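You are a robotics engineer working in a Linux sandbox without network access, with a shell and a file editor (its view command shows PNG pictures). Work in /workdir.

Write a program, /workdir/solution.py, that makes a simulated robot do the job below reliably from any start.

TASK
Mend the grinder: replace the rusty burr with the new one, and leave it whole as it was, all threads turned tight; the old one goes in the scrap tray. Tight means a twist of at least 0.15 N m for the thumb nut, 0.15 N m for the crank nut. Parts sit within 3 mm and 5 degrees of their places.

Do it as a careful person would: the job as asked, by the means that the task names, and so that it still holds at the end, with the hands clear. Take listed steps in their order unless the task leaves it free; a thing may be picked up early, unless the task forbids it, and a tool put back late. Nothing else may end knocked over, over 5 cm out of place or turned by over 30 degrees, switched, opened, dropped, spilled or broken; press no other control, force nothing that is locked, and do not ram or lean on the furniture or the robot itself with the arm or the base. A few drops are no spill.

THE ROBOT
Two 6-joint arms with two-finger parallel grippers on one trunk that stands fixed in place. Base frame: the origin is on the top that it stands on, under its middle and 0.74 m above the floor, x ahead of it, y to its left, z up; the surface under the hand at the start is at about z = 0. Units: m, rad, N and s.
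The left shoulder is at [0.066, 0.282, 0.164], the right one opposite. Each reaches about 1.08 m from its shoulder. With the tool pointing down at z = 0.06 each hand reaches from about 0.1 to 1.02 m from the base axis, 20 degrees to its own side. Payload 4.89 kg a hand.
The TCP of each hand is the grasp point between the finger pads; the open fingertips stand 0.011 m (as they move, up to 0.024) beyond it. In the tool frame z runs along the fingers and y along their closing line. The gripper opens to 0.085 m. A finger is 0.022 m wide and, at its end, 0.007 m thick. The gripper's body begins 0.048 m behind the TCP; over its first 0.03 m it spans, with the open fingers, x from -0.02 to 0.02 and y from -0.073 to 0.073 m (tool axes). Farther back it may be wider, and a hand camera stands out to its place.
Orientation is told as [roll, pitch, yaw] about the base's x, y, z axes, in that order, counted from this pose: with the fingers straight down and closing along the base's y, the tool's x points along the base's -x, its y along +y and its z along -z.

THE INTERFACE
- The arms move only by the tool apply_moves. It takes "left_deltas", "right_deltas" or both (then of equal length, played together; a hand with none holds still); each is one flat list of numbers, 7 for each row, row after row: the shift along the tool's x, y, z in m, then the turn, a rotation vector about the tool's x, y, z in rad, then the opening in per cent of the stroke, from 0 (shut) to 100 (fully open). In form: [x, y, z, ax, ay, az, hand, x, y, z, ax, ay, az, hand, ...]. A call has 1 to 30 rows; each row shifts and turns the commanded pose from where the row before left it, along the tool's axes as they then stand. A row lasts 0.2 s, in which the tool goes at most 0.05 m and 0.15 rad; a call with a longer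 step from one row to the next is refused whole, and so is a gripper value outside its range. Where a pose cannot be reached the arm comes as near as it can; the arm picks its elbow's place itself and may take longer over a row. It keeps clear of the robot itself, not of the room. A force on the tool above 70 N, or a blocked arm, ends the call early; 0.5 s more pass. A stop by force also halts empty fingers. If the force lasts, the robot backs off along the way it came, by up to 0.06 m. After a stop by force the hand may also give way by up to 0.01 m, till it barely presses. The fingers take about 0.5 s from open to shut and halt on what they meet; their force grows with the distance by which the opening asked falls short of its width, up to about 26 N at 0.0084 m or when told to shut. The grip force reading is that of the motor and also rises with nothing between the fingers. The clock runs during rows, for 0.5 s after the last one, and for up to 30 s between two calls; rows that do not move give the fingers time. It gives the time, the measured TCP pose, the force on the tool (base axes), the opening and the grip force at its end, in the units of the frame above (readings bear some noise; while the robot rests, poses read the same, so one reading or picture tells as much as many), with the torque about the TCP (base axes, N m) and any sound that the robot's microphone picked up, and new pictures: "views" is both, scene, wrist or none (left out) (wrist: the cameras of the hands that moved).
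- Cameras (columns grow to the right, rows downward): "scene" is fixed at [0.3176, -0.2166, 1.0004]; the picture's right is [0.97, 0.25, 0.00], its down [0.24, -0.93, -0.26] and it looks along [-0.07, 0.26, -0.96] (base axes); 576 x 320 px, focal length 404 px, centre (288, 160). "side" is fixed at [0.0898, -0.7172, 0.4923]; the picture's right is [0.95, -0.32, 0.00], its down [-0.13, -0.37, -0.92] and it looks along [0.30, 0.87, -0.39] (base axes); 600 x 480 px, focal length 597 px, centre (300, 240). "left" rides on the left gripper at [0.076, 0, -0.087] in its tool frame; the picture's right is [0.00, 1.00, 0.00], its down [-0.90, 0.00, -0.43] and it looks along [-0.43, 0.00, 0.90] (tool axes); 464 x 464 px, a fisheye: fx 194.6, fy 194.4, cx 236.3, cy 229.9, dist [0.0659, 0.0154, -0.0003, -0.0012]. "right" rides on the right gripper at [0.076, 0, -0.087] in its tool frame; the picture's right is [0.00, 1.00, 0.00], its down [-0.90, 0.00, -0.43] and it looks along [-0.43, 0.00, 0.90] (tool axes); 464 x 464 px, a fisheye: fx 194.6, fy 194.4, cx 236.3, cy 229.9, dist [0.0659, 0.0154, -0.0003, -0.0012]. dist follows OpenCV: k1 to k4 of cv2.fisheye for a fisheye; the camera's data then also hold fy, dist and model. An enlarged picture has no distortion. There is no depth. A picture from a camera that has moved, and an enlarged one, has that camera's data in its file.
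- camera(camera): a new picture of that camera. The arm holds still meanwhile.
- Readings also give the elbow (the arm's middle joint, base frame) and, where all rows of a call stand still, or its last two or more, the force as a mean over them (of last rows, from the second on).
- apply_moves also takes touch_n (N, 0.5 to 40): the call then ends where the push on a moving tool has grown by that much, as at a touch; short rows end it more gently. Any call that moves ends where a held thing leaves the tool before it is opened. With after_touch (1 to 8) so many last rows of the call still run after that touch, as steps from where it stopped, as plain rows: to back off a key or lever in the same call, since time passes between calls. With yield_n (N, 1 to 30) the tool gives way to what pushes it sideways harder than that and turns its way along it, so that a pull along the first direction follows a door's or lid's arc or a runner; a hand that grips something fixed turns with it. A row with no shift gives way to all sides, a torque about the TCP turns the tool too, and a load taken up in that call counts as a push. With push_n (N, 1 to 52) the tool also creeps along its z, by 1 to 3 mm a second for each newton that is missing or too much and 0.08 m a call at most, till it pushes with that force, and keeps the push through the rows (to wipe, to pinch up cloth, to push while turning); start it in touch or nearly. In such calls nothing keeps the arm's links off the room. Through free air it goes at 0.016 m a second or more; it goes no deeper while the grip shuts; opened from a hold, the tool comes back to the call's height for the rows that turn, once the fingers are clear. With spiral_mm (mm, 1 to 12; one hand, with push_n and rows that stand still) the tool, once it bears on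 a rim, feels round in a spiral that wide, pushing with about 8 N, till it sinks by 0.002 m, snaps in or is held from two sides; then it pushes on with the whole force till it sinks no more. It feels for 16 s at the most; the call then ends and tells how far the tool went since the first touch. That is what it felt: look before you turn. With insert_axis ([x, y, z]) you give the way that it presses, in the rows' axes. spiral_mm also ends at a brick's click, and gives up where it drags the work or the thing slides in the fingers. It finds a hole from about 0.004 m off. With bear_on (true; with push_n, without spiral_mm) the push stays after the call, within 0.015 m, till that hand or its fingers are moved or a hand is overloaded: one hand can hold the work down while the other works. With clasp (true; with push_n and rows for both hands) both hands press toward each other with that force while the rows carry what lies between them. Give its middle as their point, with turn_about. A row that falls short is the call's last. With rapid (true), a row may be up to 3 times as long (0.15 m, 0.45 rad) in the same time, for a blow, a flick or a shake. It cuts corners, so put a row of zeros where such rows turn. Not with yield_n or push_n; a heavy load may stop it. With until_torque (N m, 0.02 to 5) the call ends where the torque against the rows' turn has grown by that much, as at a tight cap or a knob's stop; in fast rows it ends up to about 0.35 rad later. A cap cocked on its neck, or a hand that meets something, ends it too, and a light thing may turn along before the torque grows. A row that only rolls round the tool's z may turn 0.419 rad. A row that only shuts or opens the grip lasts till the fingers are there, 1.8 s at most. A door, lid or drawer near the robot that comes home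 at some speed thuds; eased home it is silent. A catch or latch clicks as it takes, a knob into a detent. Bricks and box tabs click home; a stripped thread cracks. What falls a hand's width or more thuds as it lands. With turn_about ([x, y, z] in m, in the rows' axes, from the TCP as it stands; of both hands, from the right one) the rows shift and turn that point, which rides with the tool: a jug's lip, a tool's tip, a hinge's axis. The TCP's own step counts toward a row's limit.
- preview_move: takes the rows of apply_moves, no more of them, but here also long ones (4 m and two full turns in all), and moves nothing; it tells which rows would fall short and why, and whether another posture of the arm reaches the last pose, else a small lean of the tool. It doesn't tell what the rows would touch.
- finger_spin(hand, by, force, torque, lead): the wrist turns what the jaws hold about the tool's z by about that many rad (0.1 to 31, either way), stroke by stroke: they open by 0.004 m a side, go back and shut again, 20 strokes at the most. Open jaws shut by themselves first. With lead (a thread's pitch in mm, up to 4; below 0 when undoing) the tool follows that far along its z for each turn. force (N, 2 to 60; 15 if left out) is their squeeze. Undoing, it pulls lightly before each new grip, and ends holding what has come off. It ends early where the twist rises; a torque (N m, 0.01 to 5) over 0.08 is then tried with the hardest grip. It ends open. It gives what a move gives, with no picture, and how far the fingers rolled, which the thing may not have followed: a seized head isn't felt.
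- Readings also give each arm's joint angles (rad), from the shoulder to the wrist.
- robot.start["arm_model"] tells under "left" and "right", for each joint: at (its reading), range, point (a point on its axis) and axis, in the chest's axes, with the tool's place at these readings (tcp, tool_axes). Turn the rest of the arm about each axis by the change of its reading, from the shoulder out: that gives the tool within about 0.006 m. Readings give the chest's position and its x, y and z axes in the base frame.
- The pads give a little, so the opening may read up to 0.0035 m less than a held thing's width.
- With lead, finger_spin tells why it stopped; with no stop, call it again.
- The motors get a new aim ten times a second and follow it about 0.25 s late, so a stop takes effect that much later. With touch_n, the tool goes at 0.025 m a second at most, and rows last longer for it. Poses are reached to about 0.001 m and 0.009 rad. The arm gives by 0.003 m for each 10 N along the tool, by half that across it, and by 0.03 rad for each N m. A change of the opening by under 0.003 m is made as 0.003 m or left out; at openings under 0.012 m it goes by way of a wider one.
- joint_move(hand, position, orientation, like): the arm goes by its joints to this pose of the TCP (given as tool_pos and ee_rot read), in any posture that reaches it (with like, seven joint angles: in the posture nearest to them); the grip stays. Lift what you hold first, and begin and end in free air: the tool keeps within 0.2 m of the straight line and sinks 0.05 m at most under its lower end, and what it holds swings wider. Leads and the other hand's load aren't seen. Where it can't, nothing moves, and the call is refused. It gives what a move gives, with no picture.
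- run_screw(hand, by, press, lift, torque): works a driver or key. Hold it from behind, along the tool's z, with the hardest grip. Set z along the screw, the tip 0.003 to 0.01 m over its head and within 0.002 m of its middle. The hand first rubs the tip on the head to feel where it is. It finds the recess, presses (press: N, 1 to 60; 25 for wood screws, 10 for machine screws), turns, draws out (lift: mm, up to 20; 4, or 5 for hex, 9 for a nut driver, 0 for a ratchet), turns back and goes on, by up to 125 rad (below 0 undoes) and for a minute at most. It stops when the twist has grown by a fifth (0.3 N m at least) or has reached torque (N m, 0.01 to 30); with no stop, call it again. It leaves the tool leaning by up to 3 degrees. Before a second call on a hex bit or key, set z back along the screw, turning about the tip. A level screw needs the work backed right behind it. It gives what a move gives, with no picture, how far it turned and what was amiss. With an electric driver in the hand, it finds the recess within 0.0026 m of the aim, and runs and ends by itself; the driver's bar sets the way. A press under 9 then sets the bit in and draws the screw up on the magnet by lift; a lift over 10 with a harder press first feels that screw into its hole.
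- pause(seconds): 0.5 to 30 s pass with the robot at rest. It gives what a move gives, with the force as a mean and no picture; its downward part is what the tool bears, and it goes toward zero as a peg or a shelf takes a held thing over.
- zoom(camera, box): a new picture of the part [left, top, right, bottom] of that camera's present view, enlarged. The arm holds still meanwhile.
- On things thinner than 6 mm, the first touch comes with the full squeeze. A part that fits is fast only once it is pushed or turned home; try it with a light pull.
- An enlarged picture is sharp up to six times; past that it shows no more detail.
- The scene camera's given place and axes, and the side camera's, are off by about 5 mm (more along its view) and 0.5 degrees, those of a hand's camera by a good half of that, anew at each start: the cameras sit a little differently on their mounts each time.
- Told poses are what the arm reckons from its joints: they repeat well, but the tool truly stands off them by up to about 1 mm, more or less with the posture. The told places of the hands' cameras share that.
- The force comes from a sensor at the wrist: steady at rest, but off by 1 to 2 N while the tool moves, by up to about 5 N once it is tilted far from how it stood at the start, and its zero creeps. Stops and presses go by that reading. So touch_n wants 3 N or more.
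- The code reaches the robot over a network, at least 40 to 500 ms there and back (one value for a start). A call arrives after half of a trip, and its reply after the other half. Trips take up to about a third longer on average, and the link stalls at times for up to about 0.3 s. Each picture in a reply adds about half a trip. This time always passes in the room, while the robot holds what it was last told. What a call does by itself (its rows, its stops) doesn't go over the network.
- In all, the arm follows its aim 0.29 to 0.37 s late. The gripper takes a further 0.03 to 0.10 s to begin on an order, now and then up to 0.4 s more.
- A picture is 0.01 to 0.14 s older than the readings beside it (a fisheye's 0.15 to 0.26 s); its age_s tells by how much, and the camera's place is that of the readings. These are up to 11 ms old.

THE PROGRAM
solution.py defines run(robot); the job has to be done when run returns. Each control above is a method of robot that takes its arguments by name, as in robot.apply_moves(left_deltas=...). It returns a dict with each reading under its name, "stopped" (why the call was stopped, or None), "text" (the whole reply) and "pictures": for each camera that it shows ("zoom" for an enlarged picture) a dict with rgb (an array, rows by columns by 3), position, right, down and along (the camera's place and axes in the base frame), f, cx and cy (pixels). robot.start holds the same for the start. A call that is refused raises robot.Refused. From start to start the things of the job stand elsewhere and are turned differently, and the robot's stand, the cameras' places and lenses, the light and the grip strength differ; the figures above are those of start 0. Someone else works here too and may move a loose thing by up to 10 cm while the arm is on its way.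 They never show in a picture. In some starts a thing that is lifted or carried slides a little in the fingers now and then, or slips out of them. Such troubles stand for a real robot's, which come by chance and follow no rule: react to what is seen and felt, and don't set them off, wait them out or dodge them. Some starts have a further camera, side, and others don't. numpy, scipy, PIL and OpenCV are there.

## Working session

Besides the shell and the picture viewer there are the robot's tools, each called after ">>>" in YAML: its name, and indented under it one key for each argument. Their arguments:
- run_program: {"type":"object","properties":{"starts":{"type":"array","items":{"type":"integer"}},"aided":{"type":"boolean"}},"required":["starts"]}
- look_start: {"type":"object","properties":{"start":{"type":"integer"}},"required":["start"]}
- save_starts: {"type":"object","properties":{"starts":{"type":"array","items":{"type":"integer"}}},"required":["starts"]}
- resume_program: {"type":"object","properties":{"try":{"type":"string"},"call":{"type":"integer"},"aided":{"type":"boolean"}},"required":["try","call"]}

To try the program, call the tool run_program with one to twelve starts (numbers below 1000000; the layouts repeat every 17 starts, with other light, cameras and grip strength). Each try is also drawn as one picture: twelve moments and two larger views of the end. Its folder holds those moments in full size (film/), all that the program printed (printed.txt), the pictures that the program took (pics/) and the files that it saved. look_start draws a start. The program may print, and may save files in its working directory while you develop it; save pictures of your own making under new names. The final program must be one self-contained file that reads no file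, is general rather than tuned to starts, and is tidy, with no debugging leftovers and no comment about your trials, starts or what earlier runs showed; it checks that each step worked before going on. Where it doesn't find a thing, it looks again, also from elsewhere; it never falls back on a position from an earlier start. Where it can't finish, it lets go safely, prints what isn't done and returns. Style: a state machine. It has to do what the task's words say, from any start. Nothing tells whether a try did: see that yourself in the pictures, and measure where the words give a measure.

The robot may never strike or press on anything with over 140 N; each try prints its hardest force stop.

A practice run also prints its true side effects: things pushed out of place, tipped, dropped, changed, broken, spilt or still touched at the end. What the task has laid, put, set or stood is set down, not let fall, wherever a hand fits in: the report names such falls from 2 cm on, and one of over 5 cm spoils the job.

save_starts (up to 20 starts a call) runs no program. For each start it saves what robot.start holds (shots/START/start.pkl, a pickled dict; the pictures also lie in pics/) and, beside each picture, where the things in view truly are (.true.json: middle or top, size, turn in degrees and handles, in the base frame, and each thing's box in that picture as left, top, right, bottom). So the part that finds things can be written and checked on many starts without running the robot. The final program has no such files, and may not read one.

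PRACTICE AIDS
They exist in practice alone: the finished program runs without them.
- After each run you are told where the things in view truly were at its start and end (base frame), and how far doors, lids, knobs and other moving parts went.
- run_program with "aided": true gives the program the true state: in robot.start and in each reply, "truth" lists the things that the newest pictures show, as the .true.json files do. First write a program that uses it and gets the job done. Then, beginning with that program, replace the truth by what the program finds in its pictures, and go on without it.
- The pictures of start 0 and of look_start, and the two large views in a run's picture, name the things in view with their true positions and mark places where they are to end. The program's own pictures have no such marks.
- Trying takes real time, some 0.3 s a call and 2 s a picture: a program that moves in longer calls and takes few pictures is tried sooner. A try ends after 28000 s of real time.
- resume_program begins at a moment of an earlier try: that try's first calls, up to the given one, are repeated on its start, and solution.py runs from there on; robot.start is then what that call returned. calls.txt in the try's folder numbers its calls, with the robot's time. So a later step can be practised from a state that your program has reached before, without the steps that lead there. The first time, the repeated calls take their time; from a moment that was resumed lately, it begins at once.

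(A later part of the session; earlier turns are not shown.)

View /workdir/tmp/a.png

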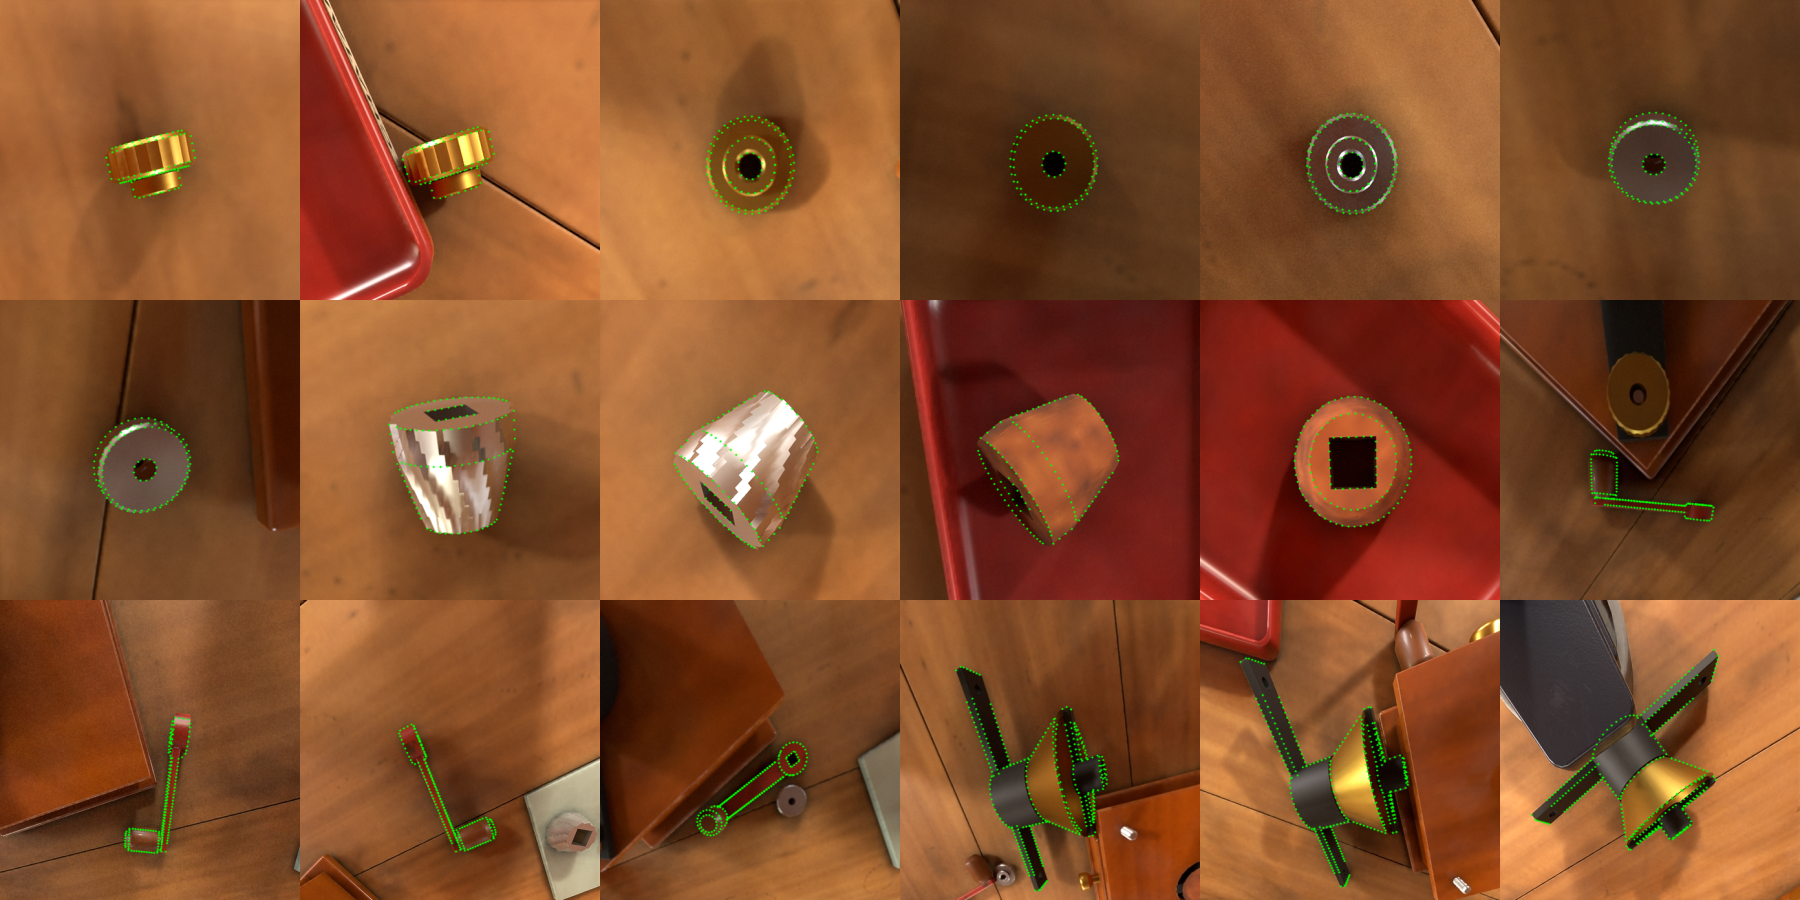

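```bash
cd /workdir && wc -l src/*.py dev/*.py && cat src/10_head.py src/20_vision.py src/25_solids.py
```

```text
   137 src/10_head.py
   202 src/20_vision.py
    67 src/25_solids.py
    73 src/30_parts.py
   101 src/40_shape.py
   256 src/50_arm.py
    41 src/55_sight.py
   594 src/60_job.py
    67 dev/base.py
    33 dev/base2.py
    84 dev/debug.py
    22 dev/e1.py
    27 dev/e10.py
    29 dev/e11.py
    17 dev/e2.py
    24 dev/e3.py
    25 dev/e4.py
    21 dev/e5.py
    27 dev/e6.py
    37 dev/e7.py
    26 dev/e8.py
    30 dev/e9.py
    12 dev/mont.py
    23 dev/t1.py
    13 dev/t10.py
     3 dev/t11.py
    50 dev/t12.py
    31 dev/t2.py
     6 dev/t3.py
    18 dev/t4.py
    13 dev/t5.py
     9 dev/t6.py
    10 dev/t7.py
    26 dev/t8.py
    20 dev/t9.py
    57 dev/vt.py
    13 dev/x1.py
    56 dev/x2.py
  2300 total
"""Mend the coffee grinder: swap the rusty burr for the new one and rebuild the grinder.

The job is a state machine (class Job). Every part is found with the hand cameras by
fitting its edges, is measured again in the fingers before it is put on, and every
step is checked by sight or by feel before the next begins.
"""
import copy
import itertools
import math
from dataclasses import dataclass
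from enum import Enum

import cv2
import numpy as np
from scipy.optimize import least_squares
from scipy.spatial.transform import Rotation

# ---------------------------------------------------------------- geometry

UP = np.array([0.0, 0.0, 1.0])
TOOL_DOWN = np.diag([-1.0, 1.0, -1.0])
TURN = 2 * math.pi


def vec(*values):
    return np.array(values, float)


def unit(v):
    return v / max(np.linalg.norm(v), 1e-12)


def heading(angle):
    return vec(math.cos(angle), math.sin(angle), 0)


def bearing(v):
    return math.atan2(v[1], v[0])


def at_height(point, z):
    return vec(point[0], point[1], z)


def flat_distance(a, b):
    return math.hypot(a[0] - b[0], a[1] - b[1])


def wrap(angle, period=TURN):
    return (angle + period / 2) % period - period / 2


def rotation(rotvec):
    return Rotation.from_rotvec(rotvec).as_matrix()


def rotvec_of(matrix):
    return Rotation.from_matrix(matrix).as_rotvec()


def swing(a, b):
    """The shortest rotation that takes direction a to direction b."""
    axis = np.cross(a, b)
    if np.linalg.norm(axis) < 1e-9:
        axis = np.cross(a, vec(0.6, 0.8, 0.1))
    return rotation(unit(axis) * math.acos(np.clip(a @ b, -1, 1)))


def tool_axes(yaw, pitch=0.0):
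    return Rotation.from_euler('xyz', [0, pitch, yaw]).as_matrix() @ TOOL_DOWN


@dataclass(frozen=True)
class Pose:
    """A place p with axes R (as columns)."""
    p: np.ndarray
    R: np.ndarray

    @staticmethod
    def upright(point, yaw=0.0):
        return Pose(np.array(point, float), rotation(UP * yaw))

    def __matmul__(self, other):
        return Pose(self.p + self.R @ other.p, self.R @ other.R)

    def inverse(self):
        return Pose(-self.R.T @ self.p, self.R.T)

    def apply(self, points):
        return np.asarray(points) @ self.R.T + self.p

    def shifted(self, offset):
        return Pose(self.p + offset, self.R)

    def turned(self, rotvec):
        return Pose(self.p, rotation(rotvec) @ self.R)

    @property
    def axis(self):
        return self.R[:, 2]

    @property
    def yaw(self):
        return bearing(self.R[:, 0])

    @property
    def tilt(self):
        return math.acos(np.clip(self.R[2, 2], -1, 1))


ORIGIN = Pose.upright([0, 0, 0])


def tool_pose(point, yaw, pitch=0.0):
    return Pose(np.array(point, float), tool_axes(yaw, pitch))


def tool_yaw(pose):
    return bearing(pose.R[:, 1]) - math.pi / 2


def glide(start, goal, step=0.04, turn_step=0.14, whole_turns=0):
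    """Evenly spaced poses from just after start to goal; whole_turns takes the yaw the other way round."""
    yaw = wrap(tool_yaw(goal) - tool_yaw(start)) + whole_turns * TURN
    lean = rotvec_of(rotation(-UP * yaw) @ goal.R @ start.R.T)
    shift = goal.p - start.p
    count = max(1, math.ceil(np.linalg.norm(shift) / step - 1e-6),
                math.ceil(math.hypot(abs(yaw) + abs(lean[2]), np.linalg.norm(lean[:2])) / turn_step))
    shares = np.arange(1, count + 1)[:, None] / count
    axes = rotation(shares * UP * yaw) @ rotation(shares * lean) @ start.R
    return [Pose(start.p + share * shift, R) for share, R in zip(shares, axes)]


class Trouble(Exception):
    """A step did not go as it should."""


# ---------------------------------------------------------------- pictures and edge fitting

RED, GREY = vec(2.5, -5, 2.5), vec(-3, 0, 3)


class View:
    """A picture, with the camera's pose corrected by its measured mounting error."""

    def __init__(self, picture, correction=ORIGIN):
        axes = np.column_stack([picture['right'], picture['down'], picture['along']])
        self.told = Pose(np.array(picture['position'], float), Rotation.from_matrix(axes).as_matrix())
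        self.pose = self.told @ correction
        self.focal = vec(picture['f'], picture.get('fy', picture['f']))
        self.centre = vec(picture['cx'], picture['cy']) - 0.5
        self.dist = picture['dist'] if picture.get('model') == 'fisheye' else None
        self.rgb = np.asarray(picture['rgb'], np.float32)
        self.tones = cv2.GaussianBlur(np.log(self.rgb + 20), (0, 0), 1.0)

    def project(self, points):
        local = (np.asarray(points) - self.pose.p) @ self.pose.R
        return self.centre + self.focal * image_plane(local, self.dist)

    def inside(self, pixels, margin=3):
        height, width = self.rgb.shape[:2]
        u, v = pixels[..., 0], pixels[..., 1]
        framed = (u > margin) & (u < width - margin) & (v > margin) & (v < height - margin)
        return framed if self.dist is None else framed & (np.linalg.norm(pixels - self.centre, axis=-1) < 0.47 * width)

    def table_tone(self):
        table, valid = self.top_down(self.tones, at_height(self.pose.p, 0) * [1, 0.7, 1], 0.0, 15, 0.015)
        return np.median(table[valid], axis=0)

    def coloured(self, colour, table_tone):
        """The same view, bright only where it stands out from the table's tone toward that colour."""
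        view = copy.copy(self)
        view.tones = np.repeat(((self.tones - table_tone) @ colour > 1)[..., None], 3, -1).astype(np.float32)
        return view

    def top_down(self, image, centre, z, reach, cell):
        """The image laid onto the level plane at height z, indexed [x, y], and where it is valid."""
        steps = np.arange(-reach, reach + 1) * cell
        grid = np.stack(np.meshgrid(centre[0] + steps, centre[1] + steps, [z], indexing='ij'), -1)
        pixels = self.project(grid[:, :, 0])
        return sample(image, pixels), self.inside(pixels)


def image_plane(local, dist=None):
    """Points in a camera's axes, projected for a focal length of 1."""
    if dist is None:
        return local[..., :2] / np.maximum(local[..., 2:], 1e-3)
    off_axis = np.maximum(np.linalg.norm(local[..., :2], axis=-1, keepdims=True), 1e-9)
    angle = np.minimum(np.arctan2(off_axis, local[..., 2:]), 1.6)
    bend = 1 + sum(k * angle ** (2 * i + 2) for i, k in enumerate(dist))
    return local[..., :2] * angle * bend / off_axis


def sample(image, pixels):
    return cv2.remap(image, pixels.astype(np.float32), None, cv2.INTER_LINEAR,
                     borderMode=cv2.BORDER_REPLICATE)


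@dataclass(frozen=True)
class Outline:
    """Points on a thing's edges, each with the edge's direction.

    sign is +1 where the picture must grow brighter to the right of that direction
    (seen from above), -1 where darker, and 0 where either may be.
    """
    points: np.ndarray
    tangents: np.ndarray
    signs: np.ndarray

    def __add__(self, other):
        return Outline(np.vstack([self.points, other.points]), np.vstack([self.tangents, other.tangents]),
                       np.concatenate([self.signs, other.signs]))

    def placed(self, pose):
        return Outline(pose.apply(self.points), self.tangents @ pose.R.T, self.signs)

    def only(self, keep):
        return Outline(self.points[keep], self.tangents[keep], self.signs[keep])

    def seen_from(self, eye):
        return self


def ring(radius, z=0.0, count=32, sign=0, x=0.0):
    a = (np.arange(count) + 0.5) * TURN / count
    return Outline(np.column_stack([x + radius * np.cos(a), radius * np.sin(a), np.full(count, z)]),
                   np.column_stack([-np.sin(a), np.cos(a), np.zeros(count)]), np.full(count, sign))


def line(a, b, count=8, sign=0):
    a, b = vec(*a), vec(*b)
    along = np.linspace(0.1, 0.9, count)[:, None]
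    return Outline(a + along * (b - a), np.tile(unit(b - a), (count, 1)), np.full(count, sign))


def rectangle(length, width, z=0.0, count=8, sign=0):
    corners = [(i * length / 2, j * width / 2, z) for i, j in ((1, -1), (1, 1), (-1, 1), (-1, -1))]
    sides = [line(corners[i - 1], corners[i], count, sign) for i in range(4)]
    return sides[0] + sides[1] + sides[2] + sides[3]


def edge_strength(slope, sign):
    """How strong an edge is, from the slope of the three colours across it."""
    size = np.sqrt((slope ** 2).mean(-1))
    return np.where(sign == 0, size, np.maximum(sign * slope.mean(-1), 0))


def search(outline, view, centre, radius, yaws=(0.0,), cell=0.0005, count=1, layer=0.001):
    """The best places of an upright thing within radius of centre: a list of (score, pose)."""
    span = max(1, round(radius / cell))
    reach = span + int(np.hypot(*outline.points[:, :2].T).max() / cell) + 2
    pixel = np.linalg.norm(view.project(centre + vec(cell, 0, 0)) - view.project(centre))
    tones = cv2.GaussianBlur(view.tones, (0, 0), max(0.6 * pixel, 0.3))
    heights = np.round(outline.points[:, 2] / layer) * layer
    directions = np.arange(24) * TURN / 24
    slopes, maps = {}, {}
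    for z in set(heights):
        image, valid = view.top_down(tones, centre, centre[2] + z, reach, cell)
        slopes[z] = [slope * valid[..., None] for slope in np.gradient(image, axis=(0, 1))]

    def response(z, direction, sign):
        key = z, direction if sign else direction % 12, sign
        if key not in maps:
            (dx, dy), (c, s, _) = slopes[z], heading(directions[direction])
            across = edge_strength(s * dx - c * dy, sign)
            along = edge_strength(c * dx + s * dy, 0)
            maps[key] = (np.maximum(across - 0.5 * along, 0) / (across + 0.03)).astype(np.float32)
        return maps[key]

    scores = np.zeros((len(yaws), 2 * span + 1, 2 * span + 1), np.float32)
    for total, yaw in zip(scores, yaws):
        turned = outline.placed(Pose.upright([0, 0, 0], yaw))
        for point, tangent, sign, z in zip(turned.points, turned.tangents, turned.signs, heights):
            i, j = np.round(point[:2] / cell).astype(int) + reach - span
            direction = round(bearing(tangent) / TURN * 24) % 24
            total += response(z, direction, sign)[i:i + 2 * span + 1, j:j + 2 * span + 1]
    best, best_yaw = scores.max(0) / len(heights), scores.argmax(0)
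    found = []
    for _ in range(count):
        i, j = np.unravel_index(best.argmax(), best.shape)
        place = centre + vec(i - span, j - span, 0) * cell
        found.append((float(best[i, j]), Pose.upright(place, yaws[best_yaw[i, j]])))
        best[max(i - 12, 0):i + 13, max(j - 12, 0):j + 13] = 0
    return found


def nearest_edges(outline, view, window):
    """For each point of a placed outline: its normal in the picture, the edge found along it, a weight."""
    pixels = view.project(outline.points)
    along = view.project(outline.points + 1e-4 * outline.tangents) - pixels
    along /= np.maximum(np.linalg.norm(along, axis=1, keepdims=True), 1e-9)
    normals = np.column_stack([-along[:, 1], along[:, 0]])
    offsets = np.arange(-window - 1, window + 1.01, 0.5)
    profile = np.mean([sample(view.tones, (pixels + side * along)[:, None] + offsets[:, None] * normals[:, None])
                       for side in (-2, 0, 2)], axis=0)
    strength = edge_strength(profile[:, 2:] - profile[:, :-2], outline.signs[:, None])
    before, here, after = strength[:, :-2], strength[:, 1:-1], strength[:, 2:]
    offsets = offsets[2:-2]
    merit = np.where((here >= before) & (here > after), here / (here + 0.05), 0)
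    merit *= np.exp(-(offsets / window) ** 2)
    rows, peak = np.arange(len(pixels)), merit.argmax(1)
    before, here, after = before[rows, peak], here[rows, peak], after[rows, peak]
    shift = offsets[peak] + 0.25 * np.clip((after - before) / np.maximum(2 * here - before - after, 1e-6), -1, 1)
    weights = here ** 2 / (here ** 2 + 0.015 ** 2) * (merit[rows, peak] > 0) * view.inside(pixels)
    return normals, pixels + shift[:, None] * normals, weights


def refine(shape, views, pose, freedom, windows=(8, 6, 4, 3, 2.5, 2.5)):
    """Fit a pose to the edges in the views; returns it and the share of the outline that was matched.

    freedom says how far the pose is expected to be off: along, then about, its own three axes.
    """
    freedom = np.array(freedom, float)
    change = np.zeros(6)

    def moved(scaled):
        step = scaled * freedom
        return pose @ Pose(step[:3], rotation(step[3:]))

    def misfit(scaled, edges):
        trial = moved(scaled)
        return np.concatenate([((view.project(trial.apply(outline.points)) - found) * normals).sum(1)
                               for view, outline, (normals, found, _) in zip(views, outlines, edges)])

    outlines = [shape.seen_from(pose.inverse().apply(view.pose.p)) for view in views]
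    for window in windows:
        edges = [nearest_edges(outline.placed(moved(change)), view, window) for view, outline in zip(views, outlines)]
        weights = np.concatenate([weight for _, _, weight in edges])
        errors = misfit(change, edges)
        slopes = np.column_stack([(misfit(change + 0.01 * d, edges) - errors) / 0.01 for d in np.eye(6)])
        step = np.zeros(6)
        for _ in range(4):
            trust = 0.25 * weights / (1 + ((errors + slopes @ step) / (0.3 * window)) ** 2)
            step = -np.linalg.solve(slopes.T @ (trust[:, None] * slopes) + np.eye(6),
                                    slopes.T @ (trust * errors) + change)
        change = change + step
    return moved(change), float(np.mean(weights * (np.abs(misfit(change, edges)) < 1.2)))




# ---------------------------------------------------------------- solid shapes and their visible edges

EDGE_SPACING = 0.002
SIGHT_STEPS = 0.0006 * 1.3 ** np.arange(20)


def edge(a, b, spacing):
    return line(a, b, max(2, round(math.dist(a, b) / spacing)))


def joined(outlines):
    return sum(outlines[1:], outlines[0])


class Turned:
    """A solid of revolution about an upright axis at x; its profile is (z, radius) from the bottom up."""

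    def __init__(self, *profile, x=0.0):
        self.z, self.radii = np.array(profile).T
        self.x = x

    def holds(self, points):
        radius = np.interp(points[..., 2], self.z, self.radii) - 0.0002
        return ((np.hypot(points[..., 0] - self.x, points[..., 1]) < radius)
                & (points[..., 2] > self.z[0] + 0.0001) & (points[..., 2] < self.z[-1] - 0.0001))

    def edges(self, eye, spacing):
        edges = [ring(radius, z, round(TURN * radius / spacing), x=self.x) for z, radius in zip(self.z, self.radii)]
        axis = vec(self.x, 0, 0)
        for z, top, radius, top_radius in zip(self.z, self.z[1:], self.radii, self.radii[1:]):
            reach = (radius + (top_radius - radius) * (eye[2] - z) / (top - z)) / flat_distance(eye, axis)
            if abs(reach) < 1 and top - z > 0.002:
                for side in (1, -1):
                    out = heading(bearing(eye - axis) + side * math.acos(reach))
                    edges.append(edge(axis + radius * out + UP * z, axis + top_radius * out + UP * top, spacing))
        return joined(edges)


class Block:
    def __init__(self, low, high):
        self.low, self.high = vec(*low), vec(*high)

    def holds(self, points):
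        return ((points > self.low + 0.0002) & (points < self.high - 0.0002)).all(-1)

    def edges(self, eye, spacing):
        corners = itertools.product(*zip(self.low, self.high))
        return joined([edge(a, b, spacing) for a, b in itertools.combinations(corners, 2)
                       if np.count_nonzero(np.subtract(a, b)) == 1])


class Shape:
    """Solids, and the edges of the holes in their faces."""

    def __init__(self, solids, holes, spacing=EDGE_SPACING):
        self.solids, self.holes, self.spacing = solids, holes, spacing

    def seen_from(self, eye):
        """The edges that an eye at that point sees."""
        outline = joined([self.holes] + [solid.edges(eye, self.spacing) for solid in self.solids])
        toward = eye - outline.points
        toward /= np.linalg.norm(toward, axis=1, keepdims=True)
        rays = outline.points[:, None] + SIGHT_STEPS[:, None] * toward[:, None]
        hidden = np.any([solid.holds(rays).any(1) for solid in self.solids], axis=0)
        return outline.only(~hidden & (np.abs((toward * outline.tangents).sum(1)) < 0.9))
```

```bash
cd /workdir && cat src/30_parts.py src/40_shape.py
```

```text
# ---------------------------------------------------------------- the things of the job

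BOX_TOP, STUD_RADIUS, STUD_TOP = 0.088, 0.082, 0.106
THUMB_NUT_TOP, BURR_TOP, HUB_TOP, SPINDLE_TOP, CRANK_NUT_TOP = 0.108, 0.122, 0.197, 0.209, 0.2115
NUT_HEIGHT, BURR_HEIGHT, HOPPER_HEIGHT, HUB_HEIGHT = 0.014, 0.030, 0.090, 0.012
KNOB_RADIUS, TRAY_FLOOR = 0.085, 0.004
PITCH, THREAD_TURNS = 0.001, 6.0


def beads(a, b, radius, count):
    """A row of spheres (x, y, z, radius) from a to b."""
    return np.column_stack([np.linspace(a, b, count), np.full(count, radius)])


@dataclass(frozen=True, eq=False)
class Thing:
    """What a thing looks like and the room it takes: spheres, and a block (middle, half sizes)."""
    name: str
    outline: Outline
    spheres: np.ndarray
    block: tuple = None
    width: float = 0.0


def nut(name, width):
    outline = ring(width / 2 - 0.001, count=48) + ring(0.0033, count=24)
    return Thing(name, outline, vec(0, 0, -NUT_HEIGHT / 2, width / 2 + 0.001)[None], width=width)


def burr(name):
    outline = rectangle(0.013, 0.013, count=10, sign=1) + ring(0.0118, count=20)
    return Thing(name, outline, vec(0, 0, -0.019, 0.019)[None], width=0.036)


NOTHING = np.zeros((0, 4))
DIAGONAL = Pose.upright([0, 0, 0], math.pi / 4)
LEAFLET_SLOPE = Pose(vec(0.082, 0, 0.125), rotation(vec(0, 0.468, 0)))

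BOX = Thing('box', rectangle(0.148, 0.148, BOX_TOP, count=10).placed(DIAGONAL),
            vec((STUD_RADIUS, 0, 0.1, 0.007), (-STUD_RADIUS, 0, 0.1, 0.007)),
            (DIAGONAL.shifted(UP * BOX_TOP / 2), vec(0.078, 0.078, BOX_TOP / 2)))
SPINDLE = Thing('spindle', rectangle(0.008, 0.008, HUB_TOP - SPINDLE_TOP) + ring(0.0021, count=16),
                beads((0, 0, -0.003), (0, 0, -0.09), 0.006, 9))
HOPPER = Thing('hopper',
               ring(0.0423, 0.070, count=40) + ring(0.0458, 0.070, count=24)
               + line((0.02, 0.0051, 0.074), (0.046, 0.0051, 0.074), 6)
               + line((0.046, -0.0051, 0.074), (0.02, -0.0051, 0.074), 6)
               + line((-0.046, 0.0051, 0.074), (-0.02, 0.0051, 0.074), 6)
               + line((-0.02, -0.0051, 0.074), (-0.046, -0.0051, 0.074), 6),
               np.vstack([beads((-0.085, 0, 0.006), (0.085, 0, 0.006), 0.012, 9),
                          vec((0, 0, 0.025, 0.028), (0, 0, 0.08, 0.014)),
                          np.column_stack([ring(0.033, 0.058, count=10).points, np.full(10, 0.016)])]),
               width=0.0233)
CRANK = Thing('crank',
              line((0.015, -0.007, -0.003), (0.072, -0.007, -0.003), 14)
              + line((0.072, 0.007, -0.003), (0.015, 0.007, -0.003), 14),
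              np.vstack([vec(0, 0, -0.006, 0.013), beads((0.02, 0, -0.006), (0.07, 0, -0.006), 0.008, 5),
                         beads((KNOB_RADIUS, 0, 0.001), (KNOB_RADIUS, 0, 0.021), 0.012, 3)]),
              width=0.0139)
CRANK_NUT = nut('crank nut', 0.027)
THUMB_NUTS = nut('first thumb nut', 0.0248), nut('second thumb nut', 0.0248)
OLD_BURR, NEW_BURR = burr('rusty burr'), burr('new burr')
TRAY = Thing('scrap tray', rectangle(0.13, 0.11, 0.025), NOTHING,
             (Pose.upright([0, 0, 0.0125]), vec(0.065, 0.055, 0.0125)))
BOARD = Thing('spares board', rectangle(0.12, 0.12, 0.01), vec(0, 0, 0.02, 0.008)[None],
              (Pose.upright([0, 0, 0.005]), vec(0.06, 0.06, 0.005)))
LEAFLET = Thing('leaflet',
                line((0, 0.21, 0.002), (0, -0.21, 0.002), 14, -1)
                + line((0, -0.21, 0), (0.067, -0.21, 0.132), 5, -1)
                + line((0.067, 0.21, 0.132), (0, 0.21, 0), 5, -1),
                beads((0.15, -0.15, 0), (0.15, 0.15, 0), 0.07, 4), (LEAFLET_SLOPE, vec(0.018, 0.21, 0.15)))


# ---------------------------------------------------------------- the room that things and arms take

ARM_BASES = {'left': vec(0.06, 0.42, 0.164), 'right': vec(0.06, -0.42, 0.164)}
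UPPER_ARM, FOREARM, WRIST_OFFSET, WRIST_LINK, HAND_LENGTH = 0.425, 0.392, 0.133, 0.1, 0.242
STROKE, ROLL_LIMIT = 0.085, 3.0
FIXTURES = np.vstack([beads((0, 0, 0.02), (0, 0, 0.62), 0.055, 11)]
                     + [beads(at_height(base, 0.02), base, 0.072, 4) for base in ARM_BASES.values()])


def gap(spheres, others):
    """The least distance between two sets of spheres; either may be a run of sets."""
    a, b = spheres[..., :, None, :], others[..., None, :, :]
    return float((np.linalg.norm(a[..., :3] - b[..., :3], axis=-1) - a[..., 3] - b[..., 3]).min(initial=1.0))


def placed(spheres, pose):
    return np.column_stack([pose.apply(spheres[:, :3]), spheres[:, 3]])


def finger_spheres(width):
    tip, y = 0.024 - 0.013 * (width / STROKE) ** 2, width / 2
    one = vec((0.0055, y + 0.004, tip - 0.0055, 0.006), (-0.0055, y + 0.004, tip - 0.0055, 0.006),
              (0, y + 0.006, tip - 0.022, 0.011), (0, y + 0.016, tip - 0.044, 0.016),
              (0, y + 0.02, tip - 0.064, 0.02))
    return np.vstack([one, one * [1, -1, 1, 1]])


HAND_SPHERES = vec((0, 0.025, -0.066, 0.024), (0, -0.025, -0.066, 0.024), (0, 0, -0.105, 0.04),
                   (0, 0, -0.145, 0.042), (0.082, 0, -0.098, 0.02), (0.055, 0, -0.125, 0.018),
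                   (-0.042, 0, -0.085, 0.017), (-0.042, 0, -0.11, 0.017))


class Posture:
    """How an arm stands, elbow up, for each of a run of tool poses."""

    def __init__(self, side, poses):
        self.places, self.axes = np.array([pose.p for pose in poses]), np.array([pose.R for pose in poses])
        base, outward = ARM_BASES[side], 1 if side == 'left' else -1
        fingers = self.axes[:, :, 2]
        wrist = self.places - HAND_LENGTH * fingers
        x, y, _ = (wrist - base).T
        self.azimuth = np.arctan2(y, x) + outward * np.arcsin(np.minimum(WRIST_OFFSET / np.hypot(x, y), 1))
        ahead = np.column_stack([np.cos(self.azimuth), np.sin(self.azimuth), np.zeros(len(poses))])
        across = np.cross(UP, ahead)
        link = np.cross(fingers, across)
        square = np.linalg.norm(link, axis=1)
        link /= square[:, None]
        knuckle = wrist - WRIST_LINK * link
        out, up = ((knuckle - base) * ahead).sum(1), knuckle[:, 2] - base[2]
        elbow = np.arccos(np.clip((out ** 2 + up ** 2 - UPPER_ARM ** 2 - FOREARM ** 2)
                                  / (2 * UPPER_ARM * FOREARM), -1, 1))
        lift = np.arctan2(out, up) - np.arctan2(FOREARM * np.sin(elbow), UPPER_ARM + FOREARM * np.cos(elbow))
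        nod = lift + elbow + np.arctan2(link[:, 2], (link * ahead).sum(1))
        self.roll = np.unwrap(np.arctan2(-(link * self.axes[:, :, 1]).sum(1), -(link * self.axes[:, :, 0]).sum(1)))
        self.slack = float(np.min([ROLL_LIMIT - np.abs(self.roll), 2.8 - elbow, elbow - 0.3, lift + 1.5, 1.8 - lift,
                                   nod + 1.0, 4.6 - nod, 2.8 - np.abs(self.azimuth), square - 0.4,
                                   10 * (np.hypot(x, y) - WRIST_OFFSET - 0.03)]))
        inward = -outward * across
        joint = base + UPPER_ARM * (np.sin(lift)[:, None] * ahead + np.cos(lift)[:, None] * UP)
        self.upper = np.hstack([self.bar(base + 0.145 * inward, joint + 0.145 * inward, 0.058, 7),
                                self.bar(base + 0.08 * inward, base + 0.145 * inward, 0.066, 2)])
        self.fore = self.bar(joint, knuckle - WRIST_OFFSET * inward, 0.046, 8)
        self.wrist = np.hstack([self.bar(knuckle - 0.065 * inward, knuckle - 0.015 * link, 0.045, 2),
                                self.bar(wrist - 0.02 * fingers, wrist + 0.055 * fingers, 0.045, 3)])

    @staticmethod
    def bar(a, b, radius, count):
        centres = np.linspace(a, b, count, axis=1)
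        return np.concatenate([centres, np.full((*centres.shape[:2], 1), radius)], axis=-1)

    def carried(self, spheres):
        """Spheres given in the tool's axes, at each pose."""
        centres = self.places[:, None] + spheres[:, :3] @ self.axes.transpose(0, 2, 1)
        return np.concatenate([centres, np.broadcast_to(spheres[:, 3:], (*centres.shape[:2], 1))], axis=-1)


class Scene:
    """Where the things were last seen, and which of them ride on the grinder's box."""

    def __init__(self):
        self.poses = {}
        self.mounted = set()

    def move_box(self, pose):
        change = pose @ self.poses[BOX].inverse()
        for thing in self.mounted | {BOX}:
            self.poses[thing] = change @ self.poses[thing]

    def room(self, spheres, ignore=()):
        """The least distance from the spheres to a thing."""
        things = [thing for thing in self.poses if thing not in ignore]
        least = gap(spheres, np.vstack([NOTHING] + [placed(thing.spheres, self.poses[thing]) for thing in things]))
        for thing in things:
            if thing.block:
                middle, half = thing.block
                beyond = np.abs((self.poses[thing] @ middle).inverse().apply(spheres[..., :3])) - half
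                distance = np.linalg.norm(np.maximum(beyond, 0), axis=-1) + np.minimum(beyond.max(-1), 0)
                least = min(least, float((distance - spheres[..., 3]).min(initial=1.0)))
        return least
```

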